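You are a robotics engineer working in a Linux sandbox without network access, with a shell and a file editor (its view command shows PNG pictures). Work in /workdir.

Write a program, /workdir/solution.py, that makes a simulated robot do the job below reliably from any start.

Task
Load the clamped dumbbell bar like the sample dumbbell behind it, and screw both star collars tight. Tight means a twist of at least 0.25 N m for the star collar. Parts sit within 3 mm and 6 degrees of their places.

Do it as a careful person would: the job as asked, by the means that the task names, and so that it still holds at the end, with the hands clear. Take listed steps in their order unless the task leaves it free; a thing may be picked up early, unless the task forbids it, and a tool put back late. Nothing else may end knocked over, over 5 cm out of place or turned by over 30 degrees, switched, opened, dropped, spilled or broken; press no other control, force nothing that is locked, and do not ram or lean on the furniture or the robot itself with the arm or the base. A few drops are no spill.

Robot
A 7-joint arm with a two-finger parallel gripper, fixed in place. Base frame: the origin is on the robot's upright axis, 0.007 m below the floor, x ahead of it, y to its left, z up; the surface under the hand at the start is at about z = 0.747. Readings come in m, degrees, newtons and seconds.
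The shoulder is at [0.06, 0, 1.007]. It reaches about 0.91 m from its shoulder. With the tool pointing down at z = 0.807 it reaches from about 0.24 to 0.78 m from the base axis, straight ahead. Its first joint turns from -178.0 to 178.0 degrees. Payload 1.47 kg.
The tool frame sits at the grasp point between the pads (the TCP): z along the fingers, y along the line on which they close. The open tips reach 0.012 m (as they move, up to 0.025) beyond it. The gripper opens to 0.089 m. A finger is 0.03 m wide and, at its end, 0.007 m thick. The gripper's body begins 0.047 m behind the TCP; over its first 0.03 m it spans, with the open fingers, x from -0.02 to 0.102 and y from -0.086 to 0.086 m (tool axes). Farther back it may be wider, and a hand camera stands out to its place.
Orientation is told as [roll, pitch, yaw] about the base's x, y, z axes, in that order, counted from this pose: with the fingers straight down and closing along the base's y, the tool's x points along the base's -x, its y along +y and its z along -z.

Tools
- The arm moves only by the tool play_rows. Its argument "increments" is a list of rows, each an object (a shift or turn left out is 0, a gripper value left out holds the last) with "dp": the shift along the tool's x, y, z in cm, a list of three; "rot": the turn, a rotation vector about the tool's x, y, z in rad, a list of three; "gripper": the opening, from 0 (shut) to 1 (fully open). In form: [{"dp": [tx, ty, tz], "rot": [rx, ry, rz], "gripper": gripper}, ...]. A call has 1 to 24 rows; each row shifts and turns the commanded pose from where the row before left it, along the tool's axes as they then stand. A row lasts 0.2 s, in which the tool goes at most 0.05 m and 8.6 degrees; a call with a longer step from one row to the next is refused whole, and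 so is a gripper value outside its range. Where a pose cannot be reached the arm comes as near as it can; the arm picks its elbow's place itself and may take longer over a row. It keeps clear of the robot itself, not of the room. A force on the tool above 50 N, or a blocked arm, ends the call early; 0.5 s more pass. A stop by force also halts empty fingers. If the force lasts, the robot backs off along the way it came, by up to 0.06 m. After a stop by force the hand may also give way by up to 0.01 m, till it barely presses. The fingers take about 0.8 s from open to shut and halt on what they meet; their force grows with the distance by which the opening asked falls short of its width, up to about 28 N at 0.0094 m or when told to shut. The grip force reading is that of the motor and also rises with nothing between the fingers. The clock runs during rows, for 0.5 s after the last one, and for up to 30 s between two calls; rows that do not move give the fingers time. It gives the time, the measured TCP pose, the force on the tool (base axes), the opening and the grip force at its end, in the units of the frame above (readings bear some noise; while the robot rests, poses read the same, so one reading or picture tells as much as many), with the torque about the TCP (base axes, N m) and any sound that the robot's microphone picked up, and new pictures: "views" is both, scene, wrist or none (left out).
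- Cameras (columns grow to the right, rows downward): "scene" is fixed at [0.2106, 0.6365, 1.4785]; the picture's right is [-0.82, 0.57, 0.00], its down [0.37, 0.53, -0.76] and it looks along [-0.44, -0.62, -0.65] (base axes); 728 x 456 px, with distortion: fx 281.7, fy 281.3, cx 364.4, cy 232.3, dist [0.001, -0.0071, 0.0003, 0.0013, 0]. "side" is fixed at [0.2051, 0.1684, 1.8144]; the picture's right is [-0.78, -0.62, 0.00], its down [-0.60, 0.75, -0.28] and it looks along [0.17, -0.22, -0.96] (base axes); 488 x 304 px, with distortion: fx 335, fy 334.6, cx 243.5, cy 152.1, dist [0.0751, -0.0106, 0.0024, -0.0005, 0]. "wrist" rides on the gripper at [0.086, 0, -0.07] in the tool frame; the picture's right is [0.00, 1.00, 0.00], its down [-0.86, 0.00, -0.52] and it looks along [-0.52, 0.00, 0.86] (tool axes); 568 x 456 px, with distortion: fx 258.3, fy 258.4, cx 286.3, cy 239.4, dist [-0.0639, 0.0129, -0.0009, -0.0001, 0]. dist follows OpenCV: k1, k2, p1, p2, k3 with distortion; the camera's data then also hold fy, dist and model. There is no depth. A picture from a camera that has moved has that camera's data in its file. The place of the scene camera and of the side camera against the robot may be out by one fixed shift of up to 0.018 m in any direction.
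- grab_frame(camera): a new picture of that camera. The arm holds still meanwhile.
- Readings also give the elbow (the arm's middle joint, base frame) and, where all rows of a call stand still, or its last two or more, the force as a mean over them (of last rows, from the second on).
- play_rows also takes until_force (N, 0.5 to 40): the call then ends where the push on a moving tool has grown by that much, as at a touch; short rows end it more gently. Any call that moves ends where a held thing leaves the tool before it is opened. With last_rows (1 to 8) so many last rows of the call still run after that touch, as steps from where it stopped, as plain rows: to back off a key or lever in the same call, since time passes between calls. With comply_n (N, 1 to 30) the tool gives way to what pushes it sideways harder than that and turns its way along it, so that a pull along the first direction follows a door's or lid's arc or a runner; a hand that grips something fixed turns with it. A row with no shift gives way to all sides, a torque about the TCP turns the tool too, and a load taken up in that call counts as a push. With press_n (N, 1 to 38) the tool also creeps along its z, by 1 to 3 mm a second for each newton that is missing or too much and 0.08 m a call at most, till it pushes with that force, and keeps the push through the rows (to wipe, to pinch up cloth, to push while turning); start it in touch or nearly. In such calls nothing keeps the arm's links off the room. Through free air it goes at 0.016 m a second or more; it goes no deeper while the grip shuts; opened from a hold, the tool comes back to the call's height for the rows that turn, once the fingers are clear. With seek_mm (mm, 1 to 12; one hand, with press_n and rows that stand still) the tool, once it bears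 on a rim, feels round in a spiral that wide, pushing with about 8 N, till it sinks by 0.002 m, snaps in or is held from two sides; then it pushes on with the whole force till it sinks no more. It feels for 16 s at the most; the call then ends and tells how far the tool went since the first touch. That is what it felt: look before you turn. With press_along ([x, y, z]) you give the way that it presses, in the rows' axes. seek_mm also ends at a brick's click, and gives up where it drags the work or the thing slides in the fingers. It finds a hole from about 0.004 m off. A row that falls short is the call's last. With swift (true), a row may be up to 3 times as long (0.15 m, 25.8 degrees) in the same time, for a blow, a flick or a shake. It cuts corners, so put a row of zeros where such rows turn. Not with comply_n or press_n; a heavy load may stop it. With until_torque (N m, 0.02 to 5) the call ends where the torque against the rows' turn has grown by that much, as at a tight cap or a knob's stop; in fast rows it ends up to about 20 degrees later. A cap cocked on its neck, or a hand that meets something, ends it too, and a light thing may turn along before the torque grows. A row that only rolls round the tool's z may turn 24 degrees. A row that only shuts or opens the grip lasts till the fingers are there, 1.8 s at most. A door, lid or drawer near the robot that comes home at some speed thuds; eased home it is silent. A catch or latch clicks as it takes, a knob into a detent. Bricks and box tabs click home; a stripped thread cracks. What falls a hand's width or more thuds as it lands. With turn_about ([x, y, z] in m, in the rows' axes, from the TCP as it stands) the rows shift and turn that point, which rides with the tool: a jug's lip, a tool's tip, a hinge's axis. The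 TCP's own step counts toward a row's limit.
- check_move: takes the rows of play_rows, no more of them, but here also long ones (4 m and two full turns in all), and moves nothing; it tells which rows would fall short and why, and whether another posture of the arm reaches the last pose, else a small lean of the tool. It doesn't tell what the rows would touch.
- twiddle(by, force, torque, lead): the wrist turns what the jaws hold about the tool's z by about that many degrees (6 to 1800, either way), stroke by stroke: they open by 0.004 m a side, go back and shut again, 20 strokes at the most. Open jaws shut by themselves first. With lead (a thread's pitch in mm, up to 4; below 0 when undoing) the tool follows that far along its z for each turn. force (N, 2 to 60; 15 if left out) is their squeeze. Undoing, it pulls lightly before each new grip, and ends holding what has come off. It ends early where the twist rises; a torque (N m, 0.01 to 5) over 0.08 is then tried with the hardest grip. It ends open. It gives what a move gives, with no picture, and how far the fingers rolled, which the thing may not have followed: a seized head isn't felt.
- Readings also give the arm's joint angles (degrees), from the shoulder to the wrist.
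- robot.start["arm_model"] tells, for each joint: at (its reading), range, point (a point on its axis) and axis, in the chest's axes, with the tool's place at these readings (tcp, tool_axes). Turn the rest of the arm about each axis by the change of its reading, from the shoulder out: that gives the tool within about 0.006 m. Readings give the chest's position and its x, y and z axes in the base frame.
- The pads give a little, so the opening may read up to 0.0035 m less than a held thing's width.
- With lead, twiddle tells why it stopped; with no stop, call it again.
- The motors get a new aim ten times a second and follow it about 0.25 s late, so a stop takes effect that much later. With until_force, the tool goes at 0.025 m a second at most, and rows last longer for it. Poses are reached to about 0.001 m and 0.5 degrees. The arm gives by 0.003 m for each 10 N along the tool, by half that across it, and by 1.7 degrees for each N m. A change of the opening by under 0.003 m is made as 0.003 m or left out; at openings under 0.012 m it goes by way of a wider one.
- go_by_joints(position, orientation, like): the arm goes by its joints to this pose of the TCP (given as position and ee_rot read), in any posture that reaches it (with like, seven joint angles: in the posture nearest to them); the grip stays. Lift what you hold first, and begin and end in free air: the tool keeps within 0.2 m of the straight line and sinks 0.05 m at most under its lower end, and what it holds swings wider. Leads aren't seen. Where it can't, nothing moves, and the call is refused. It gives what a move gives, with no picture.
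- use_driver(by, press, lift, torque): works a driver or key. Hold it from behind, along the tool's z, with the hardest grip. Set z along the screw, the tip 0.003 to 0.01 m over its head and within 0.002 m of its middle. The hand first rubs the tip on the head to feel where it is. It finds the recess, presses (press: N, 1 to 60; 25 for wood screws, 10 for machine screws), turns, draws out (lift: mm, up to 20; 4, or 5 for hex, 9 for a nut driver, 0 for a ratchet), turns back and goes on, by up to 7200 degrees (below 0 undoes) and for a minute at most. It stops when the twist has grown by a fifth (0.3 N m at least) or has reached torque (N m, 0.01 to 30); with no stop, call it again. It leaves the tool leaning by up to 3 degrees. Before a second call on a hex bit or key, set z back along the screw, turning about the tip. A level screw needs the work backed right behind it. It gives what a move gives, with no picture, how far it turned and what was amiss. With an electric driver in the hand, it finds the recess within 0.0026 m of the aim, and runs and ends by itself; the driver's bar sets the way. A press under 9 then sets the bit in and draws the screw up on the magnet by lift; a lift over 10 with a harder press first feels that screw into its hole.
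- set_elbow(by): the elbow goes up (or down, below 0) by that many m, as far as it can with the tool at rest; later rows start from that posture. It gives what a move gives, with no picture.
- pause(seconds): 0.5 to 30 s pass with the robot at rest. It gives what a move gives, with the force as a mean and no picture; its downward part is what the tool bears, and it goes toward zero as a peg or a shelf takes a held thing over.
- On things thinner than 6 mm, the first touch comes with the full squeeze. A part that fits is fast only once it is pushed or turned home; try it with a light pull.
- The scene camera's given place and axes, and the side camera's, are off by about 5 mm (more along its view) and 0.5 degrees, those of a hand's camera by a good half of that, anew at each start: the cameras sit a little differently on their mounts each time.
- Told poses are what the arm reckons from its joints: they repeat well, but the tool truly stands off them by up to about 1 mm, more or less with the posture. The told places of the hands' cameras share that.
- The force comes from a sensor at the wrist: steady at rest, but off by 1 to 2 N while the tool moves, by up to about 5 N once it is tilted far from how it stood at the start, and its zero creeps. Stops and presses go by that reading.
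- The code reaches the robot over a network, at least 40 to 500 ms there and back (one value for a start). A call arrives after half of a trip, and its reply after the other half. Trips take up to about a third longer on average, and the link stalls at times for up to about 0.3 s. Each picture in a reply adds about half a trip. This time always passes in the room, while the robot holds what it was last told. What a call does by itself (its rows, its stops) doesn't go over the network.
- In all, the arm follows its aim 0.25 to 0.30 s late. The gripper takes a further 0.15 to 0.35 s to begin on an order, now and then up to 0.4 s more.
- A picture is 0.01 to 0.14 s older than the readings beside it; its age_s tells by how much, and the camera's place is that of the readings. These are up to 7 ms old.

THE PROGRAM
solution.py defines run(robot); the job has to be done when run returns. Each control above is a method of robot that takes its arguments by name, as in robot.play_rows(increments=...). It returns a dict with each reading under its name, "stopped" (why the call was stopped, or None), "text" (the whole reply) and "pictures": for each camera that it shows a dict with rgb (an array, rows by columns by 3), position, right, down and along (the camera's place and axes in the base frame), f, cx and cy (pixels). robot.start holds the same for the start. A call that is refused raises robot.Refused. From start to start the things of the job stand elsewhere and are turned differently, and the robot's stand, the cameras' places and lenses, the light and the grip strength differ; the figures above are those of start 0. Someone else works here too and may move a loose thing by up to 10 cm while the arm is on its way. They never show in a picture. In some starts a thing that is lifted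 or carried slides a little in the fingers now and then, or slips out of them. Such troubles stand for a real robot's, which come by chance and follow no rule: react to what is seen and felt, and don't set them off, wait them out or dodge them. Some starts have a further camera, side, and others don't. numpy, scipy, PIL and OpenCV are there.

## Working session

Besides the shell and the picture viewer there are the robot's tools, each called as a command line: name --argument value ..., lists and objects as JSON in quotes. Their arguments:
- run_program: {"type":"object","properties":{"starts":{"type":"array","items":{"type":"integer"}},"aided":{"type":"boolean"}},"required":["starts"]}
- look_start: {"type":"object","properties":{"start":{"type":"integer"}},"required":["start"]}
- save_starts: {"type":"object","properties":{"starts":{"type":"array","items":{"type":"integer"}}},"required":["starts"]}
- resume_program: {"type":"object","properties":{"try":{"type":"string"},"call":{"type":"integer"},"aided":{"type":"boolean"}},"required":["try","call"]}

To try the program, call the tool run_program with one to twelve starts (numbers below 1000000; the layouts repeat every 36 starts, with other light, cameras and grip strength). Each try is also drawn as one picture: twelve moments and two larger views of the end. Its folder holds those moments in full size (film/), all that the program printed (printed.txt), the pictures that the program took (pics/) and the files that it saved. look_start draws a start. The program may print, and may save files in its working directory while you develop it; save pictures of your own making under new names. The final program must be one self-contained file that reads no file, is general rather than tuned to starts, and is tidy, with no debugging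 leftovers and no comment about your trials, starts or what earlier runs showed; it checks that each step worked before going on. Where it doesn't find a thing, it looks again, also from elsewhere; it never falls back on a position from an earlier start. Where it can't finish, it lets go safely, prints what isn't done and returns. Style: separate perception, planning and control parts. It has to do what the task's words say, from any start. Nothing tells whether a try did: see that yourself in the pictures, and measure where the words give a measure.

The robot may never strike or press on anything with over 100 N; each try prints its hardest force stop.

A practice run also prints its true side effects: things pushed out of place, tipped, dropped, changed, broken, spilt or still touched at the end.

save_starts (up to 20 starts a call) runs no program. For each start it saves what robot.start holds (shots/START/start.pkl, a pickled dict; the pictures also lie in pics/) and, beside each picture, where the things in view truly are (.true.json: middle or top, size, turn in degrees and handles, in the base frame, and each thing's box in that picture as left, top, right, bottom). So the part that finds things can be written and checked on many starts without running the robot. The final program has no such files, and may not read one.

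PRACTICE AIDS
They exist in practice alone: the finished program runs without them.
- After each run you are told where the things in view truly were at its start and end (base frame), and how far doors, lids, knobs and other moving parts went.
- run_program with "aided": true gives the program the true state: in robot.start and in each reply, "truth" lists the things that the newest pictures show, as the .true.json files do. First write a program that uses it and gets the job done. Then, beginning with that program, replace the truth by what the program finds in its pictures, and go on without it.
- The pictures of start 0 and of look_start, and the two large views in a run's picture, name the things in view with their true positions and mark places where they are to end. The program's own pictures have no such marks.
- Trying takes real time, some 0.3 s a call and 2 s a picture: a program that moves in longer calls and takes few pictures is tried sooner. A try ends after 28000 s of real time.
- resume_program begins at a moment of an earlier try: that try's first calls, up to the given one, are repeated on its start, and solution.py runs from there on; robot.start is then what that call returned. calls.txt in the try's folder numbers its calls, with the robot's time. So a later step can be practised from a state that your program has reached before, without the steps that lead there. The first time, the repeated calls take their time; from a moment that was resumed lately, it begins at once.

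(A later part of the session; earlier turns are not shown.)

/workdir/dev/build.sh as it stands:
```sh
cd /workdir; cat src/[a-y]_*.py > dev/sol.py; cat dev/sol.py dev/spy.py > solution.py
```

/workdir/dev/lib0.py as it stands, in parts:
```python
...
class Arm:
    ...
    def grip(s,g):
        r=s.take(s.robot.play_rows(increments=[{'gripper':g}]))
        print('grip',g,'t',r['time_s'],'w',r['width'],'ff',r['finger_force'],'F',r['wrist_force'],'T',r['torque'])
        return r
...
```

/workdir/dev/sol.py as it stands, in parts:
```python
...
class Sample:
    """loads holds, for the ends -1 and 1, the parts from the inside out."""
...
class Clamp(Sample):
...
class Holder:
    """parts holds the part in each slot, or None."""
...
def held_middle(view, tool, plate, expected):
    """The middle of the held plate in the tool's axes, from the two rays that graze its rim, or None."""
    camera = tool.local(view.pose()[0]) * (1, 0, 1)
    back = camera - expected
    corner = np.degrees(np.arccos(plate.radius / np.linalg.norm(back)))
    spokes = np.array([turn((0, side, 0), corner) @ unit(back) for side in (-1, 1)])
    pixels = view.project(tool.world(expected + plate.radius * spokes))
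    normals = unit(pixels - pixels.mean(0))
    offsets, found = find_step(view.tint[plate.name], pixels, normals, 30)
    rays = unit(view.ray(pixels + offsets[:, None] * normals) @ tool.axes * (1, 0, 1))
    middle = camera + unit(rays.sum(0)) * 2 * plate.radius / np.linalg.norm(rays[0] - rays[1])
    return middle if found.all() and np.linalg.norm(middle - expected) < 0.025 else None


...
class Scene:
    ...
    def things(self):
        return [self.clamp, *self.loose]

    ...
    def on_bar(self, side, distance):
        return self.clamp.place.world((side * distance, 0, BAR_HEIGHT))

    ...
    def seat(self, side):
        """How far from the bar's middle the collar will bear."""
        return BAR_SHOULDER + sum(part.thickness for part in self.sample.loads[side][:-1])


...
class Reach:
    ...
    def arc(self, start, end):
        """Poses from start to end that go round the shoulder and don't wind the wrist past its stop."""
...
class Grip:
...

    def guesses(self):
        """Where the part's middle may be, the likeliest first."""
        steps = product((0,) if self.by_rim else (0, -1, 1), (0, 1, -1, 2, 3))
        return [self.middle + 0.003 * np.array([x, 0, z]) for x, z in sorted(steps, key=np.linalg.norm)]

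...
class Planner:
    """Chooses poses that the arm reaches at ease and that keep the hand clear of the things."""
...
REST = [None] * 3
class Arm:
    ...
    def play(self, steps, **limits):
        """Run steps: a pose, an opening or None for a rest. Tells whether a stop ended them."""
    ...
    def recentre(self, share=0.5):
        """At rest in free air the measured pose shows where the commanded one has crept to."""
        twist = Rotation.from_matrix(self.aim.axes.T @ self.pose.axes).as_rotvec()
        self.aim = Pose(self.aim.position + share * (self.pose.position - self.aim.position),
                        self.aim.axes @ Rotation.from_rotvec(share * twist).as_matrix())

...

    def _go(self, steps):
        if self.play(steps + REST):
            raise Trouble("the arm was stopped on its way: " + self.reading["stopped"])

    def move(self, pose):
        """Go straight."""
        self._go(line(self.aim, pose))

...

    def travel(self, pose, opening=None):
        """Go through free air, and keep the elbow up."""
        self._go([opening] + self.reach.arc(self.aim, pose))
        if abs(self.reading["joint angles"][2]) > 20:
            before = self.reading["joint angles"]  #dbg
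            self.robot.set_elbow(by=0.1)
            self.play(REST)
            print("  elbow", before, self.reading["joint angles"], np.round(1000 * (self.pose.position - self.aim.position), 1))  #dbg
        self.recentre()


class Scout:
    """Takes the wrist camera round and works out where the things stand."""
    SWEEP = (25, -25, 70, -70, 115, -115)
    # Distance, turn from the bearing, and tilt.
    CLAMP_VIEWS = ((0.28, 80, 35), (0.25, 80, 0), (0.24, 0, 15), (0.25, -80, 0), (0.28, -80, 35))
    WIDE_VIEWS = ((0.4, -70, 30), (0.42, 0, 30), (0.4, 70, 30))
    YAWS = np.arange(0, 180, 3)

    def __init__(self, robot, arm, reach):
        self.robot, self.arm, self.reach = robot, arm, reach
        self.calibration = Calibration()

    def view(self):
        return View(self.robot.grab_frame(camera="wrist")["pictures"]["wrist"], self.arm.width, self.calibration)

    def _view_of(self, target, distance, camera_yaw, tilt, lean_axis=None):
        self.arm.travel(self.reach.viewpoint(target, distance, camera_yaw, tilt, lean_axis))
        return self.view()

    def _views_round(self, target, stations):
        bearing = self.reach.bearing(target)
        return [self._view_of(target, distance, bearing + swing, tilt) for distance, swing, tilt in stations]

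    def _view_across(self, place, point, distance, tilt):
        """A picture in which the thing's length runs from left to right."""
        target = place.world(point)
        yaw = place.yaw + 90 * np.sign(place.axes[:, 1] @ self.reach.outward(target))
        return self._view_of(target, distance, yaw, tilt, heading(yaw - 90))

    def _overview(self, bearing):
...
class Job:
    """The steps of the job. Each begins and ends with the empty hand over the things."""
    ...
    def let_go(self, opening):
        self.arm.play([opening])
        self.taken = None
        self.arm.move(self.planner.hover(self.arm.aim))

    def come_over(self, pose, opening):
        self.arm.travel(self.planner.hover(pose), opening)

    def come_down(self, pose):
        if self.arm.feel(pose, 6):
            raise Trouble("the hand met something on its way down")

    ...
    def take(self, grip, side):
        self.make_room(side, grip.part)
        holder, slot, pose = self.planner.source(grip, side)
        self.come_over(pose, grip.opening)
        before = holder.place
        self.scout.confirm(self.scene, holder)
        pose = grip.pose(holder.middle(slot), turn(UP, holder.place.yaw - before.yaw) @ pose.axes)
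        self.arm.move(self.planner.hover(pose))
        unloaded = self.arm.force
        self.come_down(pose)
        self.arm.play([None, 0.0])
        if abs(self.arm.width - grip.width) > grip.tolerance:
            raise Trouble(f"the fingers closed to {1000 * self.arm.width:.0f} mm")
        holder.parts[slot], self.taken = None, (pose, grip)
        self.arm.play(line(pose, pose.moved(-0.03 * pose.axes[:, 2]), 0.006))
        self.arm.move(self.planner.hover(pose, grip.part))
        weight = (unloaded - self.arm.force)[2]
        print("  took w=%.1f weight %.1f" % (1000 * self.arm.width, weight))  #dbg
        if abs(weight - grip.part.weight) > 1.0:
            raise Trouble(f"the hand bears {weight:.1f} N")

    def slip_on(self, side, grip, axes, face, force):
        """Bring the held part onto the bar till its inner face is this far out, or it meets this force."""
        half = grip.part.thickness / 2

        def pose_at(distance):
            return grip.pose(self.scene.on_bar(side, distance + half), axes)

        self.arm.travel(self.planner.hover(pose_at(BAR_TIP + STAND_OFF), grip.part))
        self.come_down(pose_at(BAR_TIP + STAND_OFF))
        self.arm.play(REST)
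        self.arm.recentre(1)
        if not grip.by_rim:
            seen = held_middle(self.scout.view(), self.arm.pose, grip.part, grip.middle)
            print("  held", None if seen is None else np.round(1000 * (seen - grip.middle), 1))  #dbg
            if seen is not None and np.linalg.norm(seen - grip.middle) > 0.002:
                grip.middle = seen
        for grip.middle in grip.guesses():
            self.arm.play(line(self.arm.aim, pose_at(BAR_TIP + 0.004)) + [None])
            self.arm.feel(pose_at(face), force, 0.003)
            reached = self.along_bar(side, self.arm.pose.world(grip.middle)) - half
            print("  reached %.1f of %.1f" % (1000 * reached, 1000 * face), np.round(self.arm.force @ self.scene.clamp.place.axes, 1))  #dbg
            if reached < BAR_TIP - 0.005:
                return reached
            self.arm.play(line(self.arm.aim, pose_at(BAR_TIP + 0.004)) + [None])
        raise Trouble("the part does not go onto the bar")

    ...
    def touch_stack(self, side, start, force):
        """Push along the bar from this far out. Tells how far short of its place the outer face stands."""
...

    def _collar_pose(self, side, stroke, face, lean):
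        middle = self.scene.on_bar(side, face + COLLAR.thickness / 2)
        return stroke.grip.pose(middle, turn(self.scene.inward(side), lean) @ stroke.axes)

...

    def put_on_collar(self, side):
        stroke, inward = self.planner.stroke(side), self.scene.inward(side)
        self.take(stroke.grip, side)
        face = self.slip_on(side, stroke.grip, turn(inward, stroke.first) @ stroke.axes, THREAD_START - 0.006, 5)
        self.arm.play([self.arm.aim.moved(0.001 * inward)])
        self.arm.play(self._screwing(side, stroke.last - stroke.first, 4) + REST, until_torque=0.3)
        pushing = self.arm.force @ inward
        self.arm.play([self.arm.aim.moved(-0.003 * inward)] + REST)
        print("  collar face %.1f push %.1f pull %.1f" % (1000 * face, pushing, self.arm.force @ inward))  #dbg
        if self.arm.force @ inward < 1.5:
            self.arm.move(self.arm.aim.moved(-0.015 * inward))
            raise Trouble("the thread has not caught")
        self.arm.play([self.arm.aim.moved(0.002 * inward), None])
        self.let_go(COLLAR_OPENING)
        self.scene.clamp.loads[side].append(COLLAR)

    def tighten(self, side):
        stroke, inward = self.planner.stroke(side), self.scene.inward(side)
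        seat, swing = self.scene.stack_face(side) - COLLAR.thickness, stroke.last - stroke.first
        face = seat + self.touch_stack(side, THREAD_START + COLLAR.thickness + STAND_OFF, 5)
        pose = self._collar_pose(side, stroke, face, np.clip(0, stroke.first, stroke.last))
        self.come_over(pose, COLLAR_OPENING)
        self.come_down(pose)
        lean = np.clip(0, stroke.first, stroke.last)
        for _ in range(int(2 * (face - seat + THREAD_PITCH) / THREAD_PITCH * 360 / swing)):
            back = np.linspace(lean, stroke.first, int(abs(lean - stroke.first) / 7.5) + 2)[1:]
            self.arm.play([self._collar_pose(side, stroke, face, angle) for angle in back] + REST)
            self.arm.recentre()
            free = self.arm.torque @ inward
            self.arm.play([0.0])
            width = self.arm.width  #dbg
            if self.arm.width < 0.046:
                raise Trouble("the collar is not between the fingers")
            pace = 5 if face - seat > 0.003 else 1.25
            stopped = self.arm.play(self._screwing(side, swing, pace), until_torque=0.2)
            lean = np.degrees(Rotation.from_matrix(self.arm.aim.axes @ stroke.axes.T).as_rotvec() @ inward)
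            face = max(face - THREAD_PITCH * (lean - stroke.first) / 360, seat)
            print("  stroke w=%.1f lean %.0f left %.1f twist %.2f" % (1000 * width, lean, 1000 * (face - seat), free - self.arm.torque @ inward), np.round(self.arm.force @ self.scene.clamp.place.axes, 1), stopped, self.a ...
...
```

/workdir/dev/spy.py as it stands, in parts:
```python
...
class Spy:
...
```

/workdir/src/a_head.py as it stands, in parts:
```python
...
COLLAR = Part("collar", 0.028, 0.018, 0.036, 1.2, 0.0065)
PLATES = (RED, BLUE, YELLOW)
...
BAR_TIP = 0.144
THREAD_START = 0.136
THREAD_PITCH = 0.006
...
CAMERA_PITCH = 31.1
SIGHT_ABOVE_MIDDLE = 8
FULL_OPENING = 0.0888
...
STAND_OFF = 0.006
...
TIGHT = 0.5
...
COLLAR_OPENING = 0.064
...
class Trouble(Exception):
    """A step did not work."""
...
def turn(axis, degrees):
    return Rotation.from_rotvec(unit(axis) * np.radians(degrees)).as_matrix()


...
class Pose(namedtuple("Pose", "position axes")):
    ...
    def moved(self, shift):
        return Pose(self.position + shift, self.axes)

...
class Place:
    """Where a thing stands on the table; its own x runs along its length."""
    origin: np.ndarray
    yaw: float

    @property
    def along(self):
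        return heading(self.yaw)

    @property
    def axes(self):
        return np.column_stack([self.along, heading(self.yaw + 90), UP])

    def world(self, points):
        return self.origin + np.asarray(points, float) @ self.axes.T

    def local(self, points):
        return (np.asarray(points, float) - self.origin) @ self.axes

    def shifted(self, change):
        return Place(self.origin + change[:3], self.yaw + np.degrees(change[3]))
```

```bash
cd /workdir; head -c 1500 runs/011_start23/printed.txt; cat > dev/lg.py <<'E'
import sys,pickle,numpy as np
def load(d):
    out=[]
    with open(d+'/log.pkl','rb') as f:
        while True:
            try: out.append(pickle.load(f))
            except EOFError: return out
if __name__=='__main__':
    a,b=map(int,sys.argv[2:4])
    for n,name,k,r in load(sys.argv[1]):
        if a<=n<=b and name!='state':
            if 'time_s' not in r: print(n,name); continue
            kk={x:(len(y) if x=='increments' else y) for x,y in k.items() if x not in('position','orientation','like')}
            extra=[l for l in r.get('text','').split('\n') if l.split(':')[0] not in ('time_s','position','ee_rot','wrist_force','torque','width','finger_force','joint angles','elbow','chest position','chest axes','mean force',"joints allow a turn about the tool's z of")]
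            print(n,name[:4],list(kk.values()),'t',r['time_s'],r['position'],'F',r['wrist_force'],'w',r['width'],(r['joint angles'],r['elbow'][2]) if 'j' in sys.argv[4:] else '',r['torque'] if 't' in sys.argv[4:] else '',[e[:200] for e in extra] or '')
E
python dev/lg.py runs/011_start23 126 131 j; python dev/lg.py runs/011_start23 150 175 j
```

```text
== t=0 call 0 finding the things ()
overview 25 0.65 Place(origin=array([0.4393, 0.3481, 0.742 ]), yaw=np.int64(126))
overview 42.529328733978524 0.67 Place(origin=array([0.4392, 0.3442, 0.742 ]), yaw=np.int64(126))
  elbow [42.5, 13.4, -27.0, 105.4, 40.4, 78.2, -120.8] [42.5, 13.3, -27.0, 105.4, 40.4, 78.2, -120.8] [-1.7  0.8  0.1]
  elbow [62.9, 9.6, -20.4, 106.8, 3.4, 64.4, -81.1] [62.9, 9.6, -20.4, 106.8, 3.5, 64.4, -81.1] [-0.5  0.6 -0.1]
  elbow [67.6, -6.9, -25.0, 131.7, -4.3, 39.7, 3.1] [67.6, -6.9, -25.0, 131.7, -4.3, 39.7, 3.1] [-0.8  0.3  0. ]
  elbow [63.2, 9.3, -23.8, 107.5, 4.1, 64.1, 75.6] [63.2, 9.3, -23.8, 107.5, 4.1, 64.1, 75.6] [-0.6  0.   0.1]
load -1 None
load 1 ['red', 'red', 'blue', 'blue', 'yellow']
load -1 ['red', 'red', 'blue', 'blue', 'yellow']
  elbow [39.5, -23.6, -23.4, 144.1, 0.2, 45.5, -37.5] [39.5, -23.6, -23.4, 144.1, 0.2, 45.5, -37.5] [ 0.4  0.  -0.5]
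holder 0.74 0.9529411764705882 Place(origin=array([0.4515, 0.1497, 0.7404]), yaw=np.float64(143.41265429373578)) ['yellow', 'red', 'blue', 'collar', 'red', 'blue']
  elbow [52.3, -13.8, 22.0, 136.3, -3.7, 44.1, 34.6] [52.3, -13.8, 22.0, 136.3, -3.7, 44.1, 34.6] [ 0.  -0.5 -0.2]
holder 0.73 0.9598853868194842 Place(origin=array([0.2106, 0.4362, 0.7404]), yaw=np.float64(133.25873045072058)) ['blue', 'yellow', 'red', 'collar', 'blue', 'red']
survey [0.9701986754966887, 0.9310829817158931, 0.9675881792183031, 0.93409915356711] Place(origin=array([0.4402, 0.3457, 0.7404]), yaw=np.float64(127.5580999126 play [2] t 291.6 [0.5193, 0.2423, 0.8492] F [0.1, -0.2, 0.3] w 0.0329 ([19.4, 17.8, 9.0, 115.0, -3.8, 47.6, -96.7], 1.27)  
127 play [6] t 293.6 [0.5196, 0.2422, 0.9246] F [0.3, -0.3, 0.1] w 0.0329 ([18.7, 11.8, 9.8, 109.7, -2.5, 58.7, -97.7], 1.2828)  
128 play [15] t 297.9 [0.2554, 0.3892, 0.9234] F [0.4, -0.4, 0.3] w 0.0179 ([39.4, -3.7, 23.8, 128.2, 1.3, 55.4, 19.1], 1.303)  
129 set_ [0.1] t 299.1 [0.2554, 0.3892, 0.9233] F [0.3, -0.3, 0.2] w 0.0179 ([39.4, -3.7, 23.8, 128.3, 1.3, 55.4, 19.1], 1.303)  ['out of reach, approached as far as the arm can: row 1']
130 play [3] t 300.5 [0.2554, 0.3892, 0.9233] F [0.4, -0.3, 0.3] w 0.0179 ([39.4, -3.7, 23.8, 128.3, 1.3, 55.4, 19.1], 1.303)  
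131 grab_frame
150 play [6] t 347.7 [0.5244, 0.236, 0.9241] F [0.0, -0.3, 0.3] w 0.0329 ([11.8, 12.6, 16.5, 109.0, -4.5, 59.2, -97.6], 1.282)  
151 play [24] t 354.4 [0.1888, 0.4564, 0.9258] F [0.1, -0.2, 0.3] w 0.0637 ([48.7, 3.4, 25.8, 120.6, -1.5, 55.9, 121.7], 1.2969)  
152 play [2] t 355.7 [0.189, 0.4562, 0.9257] F [0.2, -0.2, 0.4] w 0.0637 ([48.7, 3.4, 25.8, 120.6, -1.5, 55.9, 121.6], 1.2969)  
153 set_ [0.1] t 356.8 [0.189, 0.4562, 0.9257] F [0.2, -0.3, 0.3] w 0.0637 ([48.7, 3.4, 25.8, 120.6, -1.5, 55.9, 121.6], 1.2969)  ['out of reach, approached as far as the arm can: row 1']
154 play [3] t 358.1 [0.189, 0.4562, 0.9257] F [0.2, -0.3, 0.4] w 0.0637 ([48.7, 3.4, 25.8, 120.6, -1.5, 55.9, 121.6], 1.2969)  
155 grab_frame
156 play [4] t 360.3 [0.1896, 0.4574, 0.9251] F [0.0, -0.2, 0.3] w 0.0637 ([48.8, 4.0, 25.8, 119.9, -2.2, 56.5, 122.2], 1.2959)  
157 play [24, 6] t 366.0 [0.189, 0.4575, 0.8077] F [0.0, -0.3, 0.4] w 0.0637 ([50.9, 16.5, 23.6, 126.6, -10.6, 38.6, 128.3], 1.2739)  
158 play [5, 6] t 367.8 [0.1894, 0.4572, 0.783] F [0.1, -0.3, 0.4] w 0.0637 ([51.9, 19.8, 22.2, 127.0, -12.9, 35.2, 129.9], 1.2659)  
159 play [2] t 369.9 [0.1895, 0.4571, 0.783] F [0.0, -0.1, 0.5] w 0.0499 ([51.9, 19.8, 22.2, 127.1, -13.0, 35.1, 130.0], 1.2659)  
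160 play [6] t 372.1 [0.1889, 0.4573, 0.8131] F [0.0, -0.2, -1.1] w 0.0499 ([50.8, 15.7, 23.7, 126.7, -9.9, 39.3, 127.9], 1.2761)  
161 play [8] t 374.4 [0.189, 0.4575, 0.9356] F [0.1, -0.2, -1.0] w 0.0499 ([48.9, 3.2, 25.8, 119.0, -1.7, 58.1, 121.9], 1.297)  
162 play [24] t 380.1 [0.5134, 0.1911, 0.9354] F [0.0, -0.2, -1.1] w 0.0499 ([25.0, -5.1, -3.4, 135.0, 9.8, 31.0, -113.7], 1.3032)  
163 play [3] t 381.5 [0.5135, 0.1912, 0.935] F [0.1, -0.3, -1.1] w 0.0499 ([25.0, -5.0, -3.4, 135.0, 9.7, 31.0, -113.5], 1.3032)  
164 play [20, 6] t 386.4 [0.5403, 0.2123, 0.8413] F [0.3, -0.1, -1.1] w 0.0499 ([24.8, 11.7, -0.9, 132.7, 16.5, 16.6, -118.6], 1.283)  
165 play [3] t 387.8 [0.5402, 0.2122, 0.8414] F [0.3, -0.2, -1.1] w 0.0499 ([24.8, 11.6, -0.9, 132.8, 16.5, 16.7, -118.6], 1.283)  
166 play [2] t 389.0 [0.5395, 0.2141, 0.8413] F [0.1, -0.2, -1.2] w 0.0499 ([25.1, 11.6, -0.9, 132.8, 16.2, 16.6, -118.1], 1.283)  
167 play [7, 5] t 391.1 [0.5311, 0.2233, 0.8404] F [-1.9, 1.9, -2.1] w 0.0499 ([26.4, 11.2, -0.8, 133.7, 15.0, 16.0, -115.6], 1.2842)  ["stopped in row 7: the force on the tool changed by as much as was asked; the commanded pose now lies on the row's line, as far along as the tool got"]
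168 play [1] t 392.1 [0.532, 0.2228, 0.8409] F [-0.8, -1.0, -1.8] w 0.0499 ([25.8, 11.2, -0.4, 133.4, 15.9, 16.6, -116.7], 1.2841)  
169 play [18, 0.3] t 396.6 [0.5359, 0.2274, 0.8398] F [0.9, 0.2, -3.6] w 0.0499 ([31.0, 57.8, -5.1, 51.9, -2.7, 109.7, -101.1], 1.1191)  
170 play [4] t 398.2 [0.5359, 0.2275, 0.8398] F [-2.9, 1.9, -3.0] w 0.0499 ([31.0, 57.9, -5.1, 51.7, -2.7, 109.8, -101.1], 1.118)  
171 play [2] t 399.5 [0.5359, 0.2274, 0.8398] F [0.2, 2.3, -3.7] w 0.0499 ([31.0, 57.8, -5.1, 51.9, -2.7, 109.7, -101.1], 1.1188)  
172 play [1] t 400.9 [0.5362, 0.2269, 0.8403] F [0.2, -0.4, 0.3] w 0.0644 ([30.9, 57.9, -5.1, 51.7, -2.8, 109.9, -101.2], 1.1188)  
173 play [7] t 402.3 [0.5507, 0.2374, 0.8613] F [0.1, -0.2, 0.3] w 0.0644 ([30.1, 72.0, -6.1, 22.5, -1.8, 124.9, -102.2], 1.048)  ['out of reach, approached as far as the arm can: row 2 (row 2: the arm is stretched; short by 0.028 m and 0.0 degrees)']
174 play [1] t 403.6 [0.5505, 0.2374, 0.8612] F [0.2, 0.0, 0.3] w 0.0704 ([30.1, 72.0, -6.1, 22.6, -1.8, 124.9, -102.2], 1.048)  
175 play [6] t 404.6 [0.5497, 0.2383, 0.8631] F [0.0, -0.3, 0.3] w 0.0704 ([30.2, 71.7, -6.1, 22.7, -1.8, 125.0, -102.1], 1.0493)  ['out of reach, approached as far as the arm can: row 1 (row 1: the arm is stretched; short by 0.026 m and 0.0 degrees)']
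```

View /workdir/runs/011_start23/film.png

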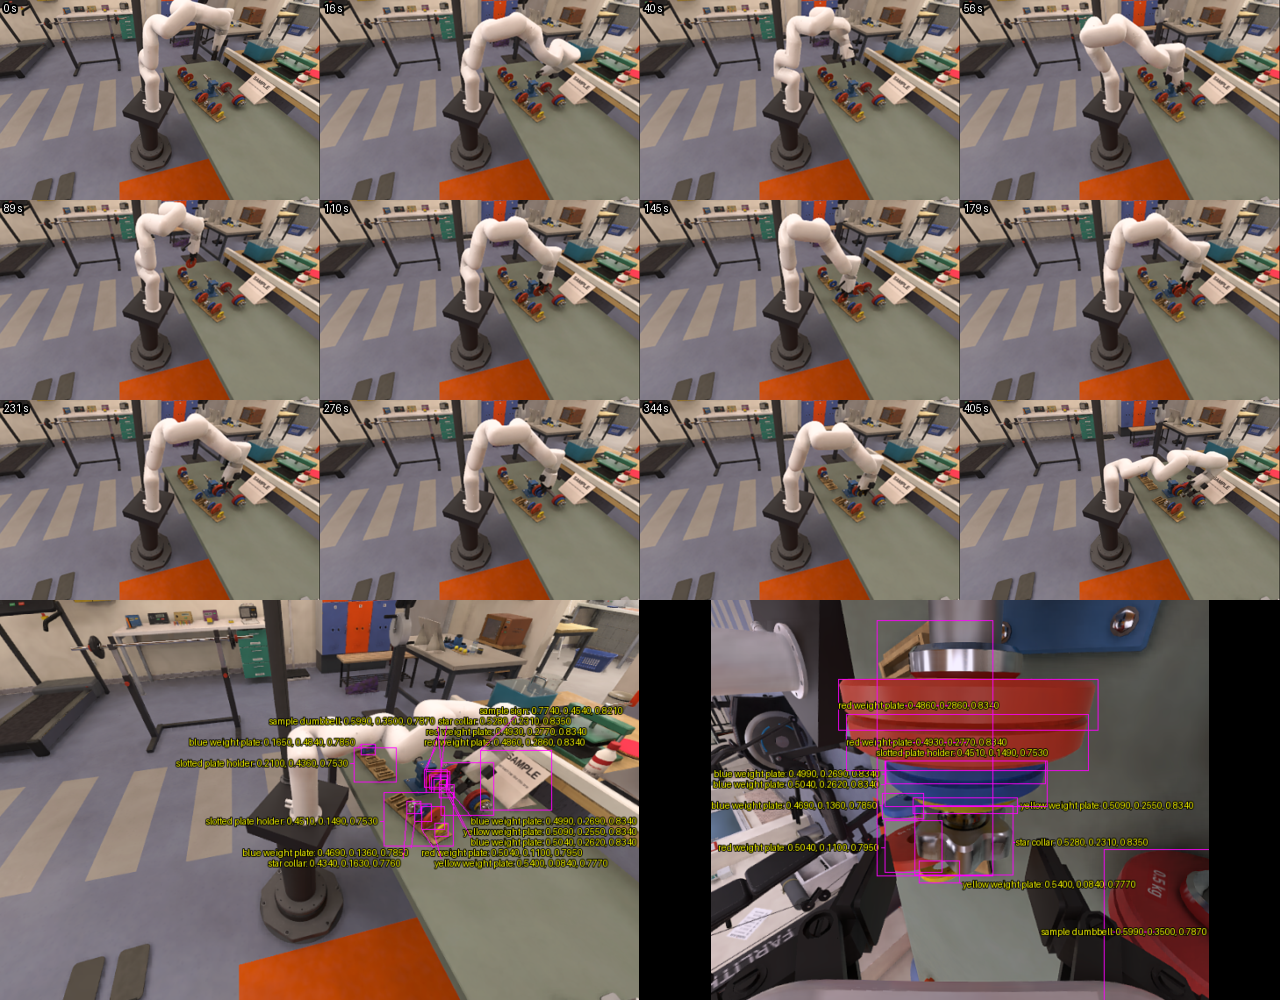

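```bash
cd /workdir && python - <<'E'
s=open('src/p_arm.py').read()
a=s.index('    def travel(self')
s=s[:a]+'''    def travel(self, pose, opening=None):
        """Go through the free air over the things."""
        self._go([opening] + self.reach.arc(self.aim, pose))
        self.recentre()


class Spanner:
    """Works the hand like a spanner on one collar. face is how far out the collar's inner face stands."""

    def __init__(self, arm, scene, side, stroke, face):
        self.arm, self.stroke, self.face = arm, stroke, face
        self.inward, self.bar_middle, self.seat = scene.inward(side), scene.on_bar(side, 0), scene.seat(side)
        self.upright = np.clip(0, stroke.first, stroke.last)
        self.free_torque = arm.torque

    @property
    def lean(self):
        return np.degrees(Rotation.from_matrix(self.arm.aim.axes @ self.stroke.axes.T).as_rotvec() @ self.inward)

    @property
    def twist(self):
        return (self.free_torque - self.arm.torque) @ self.inward

    def pose(self, lean):
        middle = self.bar_middle - (self.face + COLLAR.thickness / 2) * self.inward
        return self.stroke.grip.pose(middle, turn(self.inward, lean) @ self.stroke.axes)

    def swing_free(self, lean):
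        """Open and go round the collar to this lean."""
        leans = np.linspace(self.lean, lean, int(abs(lean - self.lean) / 7.5) + 2)
        self.arm.go([COLLAR_OPENING, *map(self.pose, leans[1:])])
        self.arm.recentre()
        self.free_torque = self.arm.torque

    def take_hold(self):
        self.swing_free(self.stroke.first)
        self.arm.play([0.0])
        if not self.stroke.grip.fits(self.arm.width):
            raise Trouble("the collar is not between the fingers")

    def screw(self, degrees, pace, rests=0, **limits):
        """Turn on along the thread, pace degrees a row. Tells whether a stop ended it."""
        lean, face, poses = self.lean, self.face, []
        for angle in np.linspace(0, degrees, int(np.ceil(degrees / pace)) + 1)[1:]:
            self.face = max(face - THREAD_PITCH * angle / 360, self.seat)
            poses.append(self.pose(lean + angle))
        return self.arm.play(poses + [None] * rests, **limits)

    def full_stroke(self):
        pace = 5 if self.face - self.seat > 0.002 else 1.25
        return self.screw(self.stroke.last - self.stroke.first, pace, until_torque=0.2)

    def nip_up(self):
        """Turn on in small steps. Tells whether the collar has come tight."""
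        for _ in range(10):
            self.screw(0.5, 0.5, rests=2)
            print("    twist %.2f w=%.1f" % (self.twist, 1000 * self.arm.width))  #dbg
            if self.twist > TIGHT:
                return True
        return False

    def holds_against_pull(self):
        relaxed = self.arm.aim
        self.arm.play([relaxed.moved(-0.004 * self.inward)] + REST)
        pull = self.arm.force @ self.inward
        print("  pull %.1f" % pull)  #dbg
        self.arm.play([relaxed, None])
        return pull > 2
'''
s=s.replace('def _go(','def go(').replace('self._go(','self.go(')
open('src/p_arm.py','w').write(s)

s=open('src/r_job.py').read()
a=s.index('    def _collar_pose')
s=s[:a]+'''    def put_on_collar(self, side):
        stroke, inward = self.planner.stroke(side), self.scene.inward(side)
        self.take(stroke.grip, side)
        face = self.slip_on(side, stroke.grip, turn(inward, stroke.first) @ stroke.axes, THREAD_START - 0.006, 5)
        spanner = Spanner(self.arm, self.scene, side, stroke, face - 0.001)
        spanner.screw(stroke.last - stroke.first, 4, until_torque=0.3)
        if not spanner.holds_against_pull():
            spanner.face = BAR_TIP + STAND_OFF
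            self.arm.move(spanner.pose(spanner.lean))
            self.arm.move(spanner.pose(spanner.upright))
            raise Trouble("the thread has not caught")
        spanner.swing_free(spanner.upright)
        self.let_go(COLLAR_OPENING)
        self.scene.clamp.loads[side].append(COLLAR)

    def tighten(self, side):
        stroke = self.planner.stroke(side)
        short = self.touch_stack(side, THREAD_START + COLLAR.thickness + STAND_OFF, 5)
        spanner = Spanner(self.arm, self.scene, side, stroke, self.scene.seat(side) + short)
        self.come_over(spanner.pose(spanner.upright), COLLAR_OPENING)
        self.come_down(spanner.pose(spanner.upright))
        tight = False
        for _ in range(int((1.2 * short / THREAD_PITCH + 0.5) * 360 / (stroke.last - stroke.first))):
            spanner.take_hold()
            width = self.arm.width  #dbg
            tight = spanner.full_stroke() and spanner.nip_up()
            print("  stroke w=%.1f lean %.0f left %.1f twist %.2f" % (1000 * width, spanner.lean, 1000 * (spanner.face - spanner.seat), spanner.twist), np.round(self.arm.force @ self.scene.clamp.place.axes, 1), self.arm.reading["joint angles"][2])  #dbg
            if tight:
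                break
        spanner.swing_free(spanner.upright)
        self.let_go(COLLAR_OPENING)
        if not tight:
            raise Trouble("the collar is not tight yet")
        short = self.touch_stack(side, THREAD_START + COLLAR.thickness + STAND_OFF, 5)
        if abs(short) > 0.003:
            raise Trouble(f"the collar binds {1000 * short:.0f} mm off its place")
'''
s=s.replace("if abs(self.arm.width - grip.width) > grip.tolerance:","if not grip.fits(self.arm.width):")
s=s.replace("np.linalg.norm(seen - grip.middle) > 0.002:","np.linalg.norm(seen - grip.middle) > 0.002:")
open('src/r_job.py','w').write(s)
s=open('src/n_plan.py').read()
a=s.index('    @property\n    def width'); b=s.index('    def guesses')
s=s[:a]+'''    def fits(self, width):
        return 0.046 < width < 0.059 if self.by_rim else abs(width - self.part.thickness) < 0.0035

'''+s[b:]
open('src/n_plan.py','w').write(s)
s=open('src/c_fit.py').read()
s=s.replace('''    back = camera - expected
    corner = np.degrees(np.arccos(plate.radius /''','''    back, radius = camera - expected, plate.radius + RIM_HALO
    corner = np.degrees(np.arccos(radius /''').replace("expected + plate.radius * spokes","expected + radius * spokes").replace("* 2 * plate.radius / np.linalg","* 2 * radius / np.linalg")
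open('src/c_fit.py','w').write(s)
s=open('src/a_head.py').read()
s=s.replace("SIGHT_ABOVE_MIDDLE =","RIM_HALO = 0.0006\nSIGHT_ABOVE_MIDDLE =")
open('src/a_head.py','w').write(s)
E
cat > dev/resume.py <<'E'
"""usage: resume.py rundir call 'python code using job'"""
import sys,subprocess; sys.path.insert(0,'dev')
from lg import load
subprocess.run(['sh','dev/build.sh'])
L=load(sys.argv[1]); n=int(sys.argv[2])
st=[r for c,name,k,r in L if name=='state' and c<=n][-1]
first={k:L[0][3][k] for k in ('arm_model','chest position')}
code='\n'.join('        '+l for l in sys.argv[3].split('\n'))
open('solution.py','a').write(f'''
def run(robot):
    st={st!r}
    robot.start.update({first!r})
    robot=Spy(robot); robot.calls={n}
    job=Job(robot); N={{p.name:p for p in (*PLATES,COLLAR)}}; N[None]=None
    job.scout.calibration.mount=np.array(st['mount']); job.scout.calibration.table_colour=np.array(st['colour'])
    pl=lambda p: Place(np.array(p[0]),p[1]); ld=lambda d: {{s:[N[n] for n in l] for s,l in d.items()}}
    s=st['scene']
    job.scene=Scene(Clamp(pl(s['clamp'][0]),ld(s['clamp'][1])),Sample(pl(s['sample'][0]),ld(s['sample'][1])),[Holder(pl(p),[N[n] for n in l]) for p,l in s['holders']])
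    job.planner=Planner(job.reach,job.scene); arm,scout,scene,planner,reach=job.arm,job.scout,job.scene,job.planner,job.reach
    if 1:
{code}
''')
E
sh dev/build.sh
```

```text
(no output)
```

run_program --starts '[23,42,44,53]' --aided true

```text
start 23: the program ran to its end; ended at 952 s after 371 calls; force stops 0; side effects: none; picture: runs/012_start23/film.png
truly, at the start (base frame, m): red weight plate middle [0.225, 0.42, 0.795], turned 43.0 degrees; red weight plate middle [0.135, 0.516, 0.795], turned 43.0 degrees; blue weight plate middle [0.285, 0.356, 0.785], turned 43.0 degrees; blue weight plate middle [0.165, 0.484, 0.785], turned 43.0 degrees; yellow weight plate middle [0.255, 0.388, 0.777], turned 43.0 degrees; red weight plate middle [0.398, 0.189, 0.795], turned 53.0 degrees; red weight plate middle [0.504, 0.11, 0.795], turned 53.0 degrees; blue weight plate middle [0.363, 0.215, 0.785], turned 53.0 degrees; blue weight plate middle [0.469, 0.136, 0.785], turned 53.0 degrees; yellow weight plate middle [0.54, 0.084, 0.777], turned 53.0 degrees; star collar middle [0.195, 0.452, 0.776], turned -46.0 degrees; star collar middle [0.434, 0.163, 0.776], turned -35.0 degrees; sample dumbbell middle [0.599, 0.35, 0.787], turned -54.0 degrees; slotted plate holder middle [0.21, 0.436, 0.753], turned -47.0 degrees; slotted plate holder middle [0.451, 0.149, 0.753], turned -37.0 degrees
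truly, at the end (base frame, m): red weight plate middle [0.486, 0.286, 0.834], turned -142.0 degrees; red weight plate middle [0.388, 0.414, 0.834], turned -143.0 degrees; blue weight plate middle [0.499, 0.269, 0.834], turned 37.0 degrees; blue weight plate middle [0.376, 0.43, 0.834], turned -143.0 degrees; yellow weight plate middle [0.509, 0.255, 0.834], turned 37.0 degrees; red weight plate middle [0.493, 0.277, 0.834], turned -142.0 degrees; red weight plate middle [0.394, 0.406, 0.834], turned -143.0 degrees; blue weight plate middle [0.504, 0.262, 0.834], turned 37.0 degrees; blue weight plate middle [0.381, 0.422, 0.834], turned -143.0 degrees; yellow weight plate middle [0.371, 0.436, 0.834], turned -143.0 degrees; star collar middle [0.528, 0.231, 0.835], turned -143.0 degrees; star collar middle [0.433, 0.162, 0.776], turned -22.0 degrees; slotted plate holder middle [0.451, 0.15, 0.753], turned -37.0 degrees; sample dumbbell middle [0.599, 0.35, 0.787], turned -54.0 degrees; slotted plate holder middle [0.21, 0.436, 0.753], turned -47.0 degrees
0.8 weight 4.6
  held [-0.   0.   0.7]
  reached 98.5 of 99.0 [-0.2  0.1 -4.7]
== t=492 call 197 pushing a red plate home (1,)
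  short 0.1 [ 1.5 -0.3  0.6]
== t=508 call 203 putting on a blue plate (1,)
  confirm 0.93 [-0.  0.  0.] -0.0
  took w=8.7 weight 2.2
  held [ 0.4  0.  -0.3]
  reached 109.2 of 110.0 [-0.3  0.7 -2.7]
== t=547 call 219 pushing a blue plate home (1,)
  short 0.1 [ 1.6 -0.4  0.1]
== t=564 call 225 putting on a blue plate (1,)
  confirm 0.94 [ 0.3 -0.1  0. ] -0.0
  took w=8.7 weight 2.1
  held [0.3 0.  0. ]
  reached 118.5 of 119.0 [-0.1  0.2 -2.3]
== t=609 call 242 pushing a blue plate home (1,)
  short 0.1 [1.1 0.5 0.2]
== t=625 call 248 putting on a yellow plate (1,)
  confirm 0.76 [-0.6  0.4  0. ] 0.1
  took w=8.0 weight 1.1
  held [-0.2  0.   1.3]
  reached 128.0 of 128.0 [ 0.   0.  -0.7]
== t=662 call 264 pushing a yellow plate home (1,)
  short 0.1 [1.  0.2 0.3]
== t=678 call 270 putting on a collar (1,)
  confirm 0.86 [ 0.8 -0.5  0. ] -0.0
  took w=49.9 weight 1.2
Trouble in putting on a collar: a pose is out of reach.
holder 0.88 0.9330143540669856 Place(origin=array([0.2106, 0.4362, 0.7407]), yaw=np.float64(133.29881287833916)) [None, None, None, None, None, None]
holder 0.83 0.9473684210526315 Place(origin=array([0.4518, 0.1498, 0.7407]), yaw=np.float64(143.43745265735612)) [None, None, None, 'collar', None, None]
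== t=755 call 299 putting on a collar (1,)
  confirm 0.84 [0.4 0.5 0. ] -0.0
  took w=49.9 weight 1.1
Trouble in putting on a collar: a pose is out of reach.
holder 0.88 0.9278846153846154 Place(origin=array([0.211 , 0.4363, 0.7407]), yaw=np.float64(133.2111416703468)) [None, None, None, None, None, None]
holder 0.83 0.9230769230769231 Place(origin=array([0.4517, 0.1498, 0.7407]), yaw=np.float64(143.46045432438282)) [None, None, None, 'collar', None, None]
== t=829 call 327 putting on a collar (1,)
  confirm 0.84 [0.2 0.4 0. ] -0.0
  took w=49.9 weight 1.2
Trouble in putting on a collar: a pose is out of reach.
holder 0.87 0.919047619047619 Place(origin=array([0.2109, 0.4362, 0.7407]), yaw=np.float64(133.24515314690277)) [None, None, None, None, None, None]
holder 0.83 0.9047619047619048 Place(origin=array([0.4516, 0.1499, 0.7407]), yaw=np.float64(143.41503980349725)) [None, None, None, 'collar', None, None]
== t=904 call 355 putting on a collar (1,)
  confirm 0.83 [-0.1  0.1  0. ] 0.0
  took w=49.9 weight 1.1
Trouble in putting on a collar: a pose is out of reach.
Not done: the job stopped at putting on a collar.

start 42: the program ran to its end; ended at 114 s after 66 calls; force stops 0; side effects: none; picture: runs/012_start42/film.png
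truly, at the start (base frame, m): red weight plate middle [0.441, 0.577, 0.787], turned 17.0 degrees; red weight plate middle [0.402, 0.703, 0.787], turned 17.0 degrees; blue weight plate middle [0.466, 0.493, 0.776], turned 17.0 degrees; blue weight plate middle [0.415, 0.661, 0.776], turned 17.0 degrees; yellow weight plate middle [0.453, 0.535, 0.768], turned 17.0 degrees; red weight plate middle [0.497, 0.231, 0.787], turned 58.0 degrees; red weight plate middle [0.609, 0.161, 0.787], turned 58.0 degrees; blue weight plate middle [0.459, 0.254, 0.776], turned 58.0 degrees; blue weight plate middle [0.571, 0.185, 0.776], turned 58.0 degrees; yellow weight plate middle [0.646, 0.138, 0.768], turned 58.0 degrees; star collar middle [0.428, 0.619, 0.767], turned -72.0 degrees; star collar middle [0.534, 0.208, 0.767], turned -30.0 degrees; slotted plate holder middle [0.553, 0.196, 0.744], turned -32.0 degrees
truly, at the end (base frame, m): red weight plate middle [0.441, 0.577, 0.787], turned 17.0 degrees; red weight plate middle [0.402, 0.703, 0.787], turned 17.0 degrees; blue weight plate middle [0.466, 0.493, 0.776], turned 17.0 degrees; blue weight plate middle [0.415, 0.661, 0.776], turned 17.0 degrees; yellow weight plate middle [0.453, 0.535, 0.768], turned 17.0 degrees; red weight plate middle [0.497, 0.231, 0.787], turned 58.0 degrees; red weight plate middle [0.609, 0.161, 0.787], turned 58.0 degrees; blue weight plate middle [0.459, 0.254, 0.776], turned 58.0 degrees; blue weight plate middle [0.571, 0.185, 0.776], turned 58.0 degrees; yellow weight plate middle [0.646, 0.138, 0.768], turned 58.0 degrees; star collar middle [0.428, 0.619, 0.767], turned -72.0 degrees; star collar middle [0.534, 0.208, 0.767], turned -30.0 degrees; slotted plate holder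 middle [0.434, 0.598, 0.744], turned -73.0 degrees; sample dumbbell middle [0.723, 0.417, 0.778], turned -84.0 degrees; sample sign middle [0.828, 0.648, 0.812], turned -56.0 degrees
p.int64(126))
load -1 ['red', 'red', 'blue', 'blue', 'yellow']
load 1 ['red', 'red', 'blue', 'blue', 'yellow']
holder 0.81 0.9673590504451038 Place(origin=array([0.5523, 0.1965, 0.7323]), yaw=np.float64(148.19003572442563)) ['yellow', 'red', 'blue', 'collar', 'red', 'blue']
holder 0.67 0.9646017699115044 Place(origin=array([0.4339, 0.598 , 0.7323]), yaw=np.float64(106.886198980606)) ['blue', 'yellow', 'red', 'collar', 'blue', 'red']
survey [0.9808383233532935, 0.9052466718872357, 0.9531405782652044, 0.9273661041819515] Place(origin=array([0.6003, 0.4029, 0.7316]), yaw=np.float64(124.60590866663703)) Place(origin=array([0.7221, 0.4174, 0.7316]), yaw=np.float64(95.64106741947126)) [Place(origin=array([0.5524, 0.1965, 0.7316]), yaw=np.float64(148.19771018651957)), Place(origin=array([0.4339, 0.5978, 0.7316]), yaw=np.float64(106.96063373388982))] Calibration(mount=array([ 0.0004,  0.0002, -0.0013,  0.0042,  0.0005,  0.0043]), table_colour=array([0.9774, 1.075 , 0.9415], dtype=float32))
== t=41 call 25 putting on a red plate (-1,)
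Trouble in putting on a red plate: there is no room to move the sample.
holder 0.85 0.9583333333333334 Place(origin=array([0.5525, 0.1963, 0.7316]), yaw=np.float64(148.1718448194316)) ['yellow', 'red', 'blue', 'collar', 'red', 'blue']
holder 0.72 0.9589442815249267 Place(origin=array([0.4339, 0.5978, 0.7316]), yaw=np.float64(106.9996230168289)) ['blue', 'yellow', 'red', 'collar', 'blue', 'red']
== t=66 call 38 putting on a red plate (-1,)
Trouble in putting on a red plate: there is no room to move the sample.
holder 0.85 0.972972972972973 Place(origin=array([0.5524, 0.1964, 0.7316]), yaw=np.float64(148.19859030203563)) ['yellow', 'red', 'blue', 'collar', 'red', 'blue']
holder 0.73 0.9615384615384616 Place(origin=array([0.4338, 0.5981, 0.7316]), yaw=np.float64(106.99438307427425)) ['blue', 'yellow', 'red', 'collar', 'blue', 'red']
== t=88 call 51 putting on a red plate (-1,)
Trouble in putting on a red plate: there is no room to move the sample.
holder 0.85 0.9670658682634731 Place(origin=array([0.5525, 0.1963, 0.7316]), yaw=np.float64(148.19682932942743)) ['yellow', 'red', 'blue', 'collar', 'red', 'blue']
holder 0.72 0.9504373177842566 Place(origin=array([0.4338, 0.5978, 0.7316]), yaw=np.float64(107.03883778453059)) ['blue', 'yellow', 'red', 'collar', 'blue', 'red']
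== t=110 call 64 putting on a red plate (-1,)
Trouble in putting on a red plate: there is no room to move the sample.
Not done: the job stopped at putting on a red plate.

start 44: the program ran to its end; ended at 567 s after 223 calls; force stops 0; side effects: none; picture: runs/012_start44/film.png
truly, at the start (base frame, m): red weight plate middle [0.271, 0.298, 0.788], turned 7.0 degrees; red weight plate middle [0.254, 0.428, 0.788], turned 7.0 degrees; blue weight plate middle [0.282, 0.21, 0.777], turned 7.0 degrees; blue weight plate middle [0.259, 0.385, 0.777], turned 7.0 degrees; yellow weight plate middle [0.276, 0.254, 0.769], turned 7.0 degrees; red weight plate middle [0.403, 0.025, 0.788], turned 8.0 degrees; red weight plate middle [0.421, -0.106, 0.788], turned 8.0 degrees; blue weight plate middle [0.397, 0.069, 0.777], turned 8.0 degrees; blue weight plate middle [0.415, -0.062, 0.777], turned 8.0 degrees; yellow weight plate middle [0.426, -0.15, 0.769], turned 8.0 degrees; star collar middle [0.265, 0.341, 0.768], turned -82.0 degrees; star collar middle [0.409, -0.019, 0.768], turned -81.0 degrees; slotted plate holder middle [0.268, 0.319, 0.745], turned -83.0 degrees
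truly, at the end (base frame, m): red weight plate middle [0.271, 0.298, 0.788], turned 7.0 degrees; red weight plate middle [0.254, 0.428, 0.788], turned 7.0 degrees; blue weight plate middle [0.282, 0.21, 0.777], turned 7.0 degrees; blue weight plate middle [0.259, 0.385, 0.777], turned 7.0 degrees; yellow weight plate middle [0.276, 0.254, 0.769], turned 7.0 degrees; red weight plate middle [0.488, 0.264, 0.826], turned 14.0 degrees; red weight plate middle [0.486, 0.274, 0.826], turned -166.0 degrees; blue weight plate middle [0.483, 0.284, 0.826], turned 14.0 degrees; blue weight plate middle [0.481, 0.293, 0.826], turned 14.0 degrees; yellow weight plate middle [0.479, 0.301, 0.826], turned -166.0 degrees; star collar middle [0.266, 0.341, 0.768], turned -84.0 degrees; star collar middle [0.407, 0.0, 0.763], turned -84.0 degrees; slotted plate holder middle [0.268, 0.319, 0.745], turned -83.0 degrees; slotted plate holder middle [0.412, -0.041, 0.745], turned -82.0 degrees
reached 98.4 of 99.0 [ 0.6 -0.2 -2.8]
== t=134 call 59 pushing a red plate home (1,)
  short -0.1 [ 2.1  0.2 -0.2]
== t=150 call 65 putting on a blue plate (1,)
  confirm 0.94 [-0.6 -0.3  0. ] 0.0
  took w=8.8 weight 2.2
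  held [-0.7  0.  -0.4]
  reached 110.4 of 110.0 [ 0.5 -1.  -2.9]
== t=186 call 80 pushing a blue plate home (1,)
  short -0.1 [ 1.7 -0.   0.2]
== t=202 call 86 putting on a blue plate (1,)
  confirm 0.94 [-0.1 -0.   0. ] 0.0
  took w=8.8 weight 2.2
  held [0.6 0.  0.2]
  reached 118.8 of 119.0 [ 0.   0.  -2.7]
== t=237 call 101 pushing a blue plate home (1,)
  short -0.0 [1.5 0.2 0. ]
== t=253 call 107 putting on a yellow plate (1,)
  confirm 0.78 [0.3 0.8 0. ] 0.0
  took w=7.9 weight 1.0
  held [ 0.5  0.  -0. ]
  reached 127.6 of 128.0 [ 0.4  0.5 -0.2]
== t=292 call 123 pushing a yellow plate home (1,)
  short 0.0 [ 1.1  0.1 -0.4]
== t=308 call 129 putting on a collar (1,)
  confirm 0.85 [-0.1 -1.   0. ] -0.0
  took w=50.0 weight 1.2
Trouble in putting on a collar: a pose is out of reach.
holder 0.86 0.9198113207547169 Place(origin=array([ 0.4125, -0.0406,  0.733 ]), yaw=np.float64(97.57993469197278)) [None, None, None, None, None, None]
holder 0.79 0.9488636363636364 Place(origin=array([0.2683, 0.3195, 0.733 ]), yaw=np.float64(97.4499238819499)) ['blue', 'yellow', 'red', 'collar', 'blue', 'red']
== t=381 call 156 putting on a collar (1,)
  confirm 0.88 [-0.1 -0.1  0. ] -0.1
  took w=50.0 weight 1.4
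Trouble in putting on a collar: a pose is out of reach.
holder 0.86 0.9292452830188679 Place(origin=array([ 0.4127, -0.0405,  0.733 ]), yaw=np.float64(97.59558775460961)) [None, None, None, None, None, None]
holder 0.79 0.9542857142857143 Place(origin=array([0.2682, 0.3192, 0.733 ]), yaw=np.float64(97.44997310042767)) ['blue', 'yellow', 'red', 'collar', 'blue', 'red']
== t=450 call 182 putting on a collar (1,)
  confirm 0.89 [ 0.6 -0.3  0. ] -0.1
  took w=50.0 weight 1.2
Trouble in putting on a collar: a pose is out of reach.
holder 0.85 0.9241706161137441 Place(origin=array([ 0.4125, -0.0402,  0.733 ]), yaw=np.float64(97.58265825992044)) [None, None, None, None, None, None]
holder 0.79 0.9492957746478873 Place(origin=array([0.268 , 0.3192, 0.733 ]), yaw=np.float64(97.51306499039822)) ['blue', 'yellow', 'red', 'collar', 'blue', 'red']
== t=520 call 208 putting on a collar (1,)
  confirm 0.90 [ 0.3 -0.1  0. ] -0.1
  took w=50.0 weight 1.1
Trouble in putting on a collar: a pose is out of reach.
Not done: the job stopped at putting on a collar.

start 53: the program ran to its end; ended at 106 s after 45 calls; force stops 0; side effects: none; picture: runs/012_start53/film.png
truly, at the start (base frame, m): red weight plate middle [0.209, 0.595, 0.791], turned 57.0 degrees; red weight plate middle [0.098, 0.667, 0.791], turned 57.0 degrees; blue weight plate middle [0.282, 0.547, 0.78], turned 57.0 degrees; blue weight plate middle [0.135, 0.643, 0.78], turned 57.0 degrees; yellow weight plate middle [0.246, 0.571, 0.772], turned 57.0 degrees; red weight plate middle [0.563, 0.346, 0.791], turned 40.0 degrees; red weight plate middle [0.648, 0.245, 0.791], turned 40.0 degrees; blue weight plate middle [0.535, 0.38, 0.78], turned 40.0 degrees; blue weight plate middle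 [0.62, 0.279, 0.78], turned 40.0 degrees; yellow weight plate middle [0.676, 0.211, 0.772], turned 40.0 degrees; star collar middle [0.172, 0.619, 0.771], turned -32.0 degrees; star collar middle [0.591, 0.313, 0.771], turned -49.0 degrees; slotted plate holder middle [0.606, 0.296, 0.748], turned -50.0 degrees
truly, at the end (base frame, m): red weight plate middle [0.208, 0.594, 0.792], turned 57.0 degrees; red weight plate middle [0.098, 0.666, 0.792], turned 57.0 degrees; blue weight plate middle [0.282, 0.547, 0.781], turned 57.0 degrees; blue weight plate middle [0.135, 0.642, 0.781], turned 57.0 degrees; yellow weight plate middle [0.245, 0.57, 0.773], turned 57.0 degrees; red weight plate middle [0.563, 0.346, 0.791], turned 40.0 degrees; red weight plate middle [0.648, 0.245, 0.791], turned 40.0 degrees; blue weight plate middle [0.535, 0.38, 0.78], turned 40.0 degrees; blue weight plate middle [0.62, 0.279, 0.78], turned 40.0 degrees; yellow weight plate middle [0.676, 0.211, 0.772], turned 40.0 degrees; star collar middle [0.17, 0.615, 0.768], turned -123.0 degrees; star collar middle [0.591, 0.313, 0.771], turned -49.0 degrees; sample dumbbell middle [0.433, 0.671, 0.783], turned -24.0 degrees; slotted plate holder middle [0.19, 0.606, 0.748], turned -33.0 degrees; slotted plate holder middle [0.606, 0.296, 0.748], turned -50.0 degrees; sample sign middle [0.688, 0.712, 0.816], turned -40.0 degrees
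== t=0 call 0 finding the things ()
overview 25 0.49 Place(origin=array([0.4193, 0.4927, 0.742 ]), yaw=np.int64(144))
overview 53.896828690596365 0.6 Place(origin=array([0.4237, 0.4953, 0.742 ]), yaw=np.int64(138))
load -1 ['red', 'red', 'blue', 'blue', 'yellow']
load 1 ['red', 'red', 'blue', 'blue', 'yellow']
holder 0.64 0.9428571428571428 Place(origin=array([0.19  , 0.607 , 0.7362]), yaw=np.float64(146.95653876142597)) ['blue', 'yellow', 'red', 'collar', 'blue', 'red']
holder 0.58 0.9504373177842566 Place(origin=array([0.6059, 0.2961, 0.7362]), yaw=np.float64(129.69588119864156)) ['yellow', 'red', 'blue', 'collar', 'red', 'blue']
survey [0.9685230024213075, 0.9315831344470963, 0.9028391167192429, 0.9223706176961602] Place(origin=array([0.4272, 0.4928, 0.7364]), yaw=np.float64(138.3176159670907)) Place(origin=array([0.4326, 0.671 , 0.7364]), yaw=np.float64(155.80255322649325)) [Place(origin=array([0.1902, 0.6071, 0.7364]), yaw=np.float64(147.14133804097943)), Place(origin=array([0.6059, 0.2961, 0.7364]), yaw=np.float64(129.79743708017787))] Calibration(mount=array([-0.0005, -0.0015,  0.0057, -0.0002,  0.0064, -0.0004]), table_colour=array([0.9803, 1.0323, 0.9855], dtype=float32))
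== t=52 call 25 putting on a red plate (1,)
  room Holder [-0.0119 -0.0185  0.    ]
  confirm 0.89 [-0.1  0.2  0. ] -0.1
  confirm 0.19 [ 0.5 -5.4  0. ] 1.1
Trouble in putting on a red plate: a thing is no longer where it was.
Not done: the job stopped at a pose is out of reach.
```

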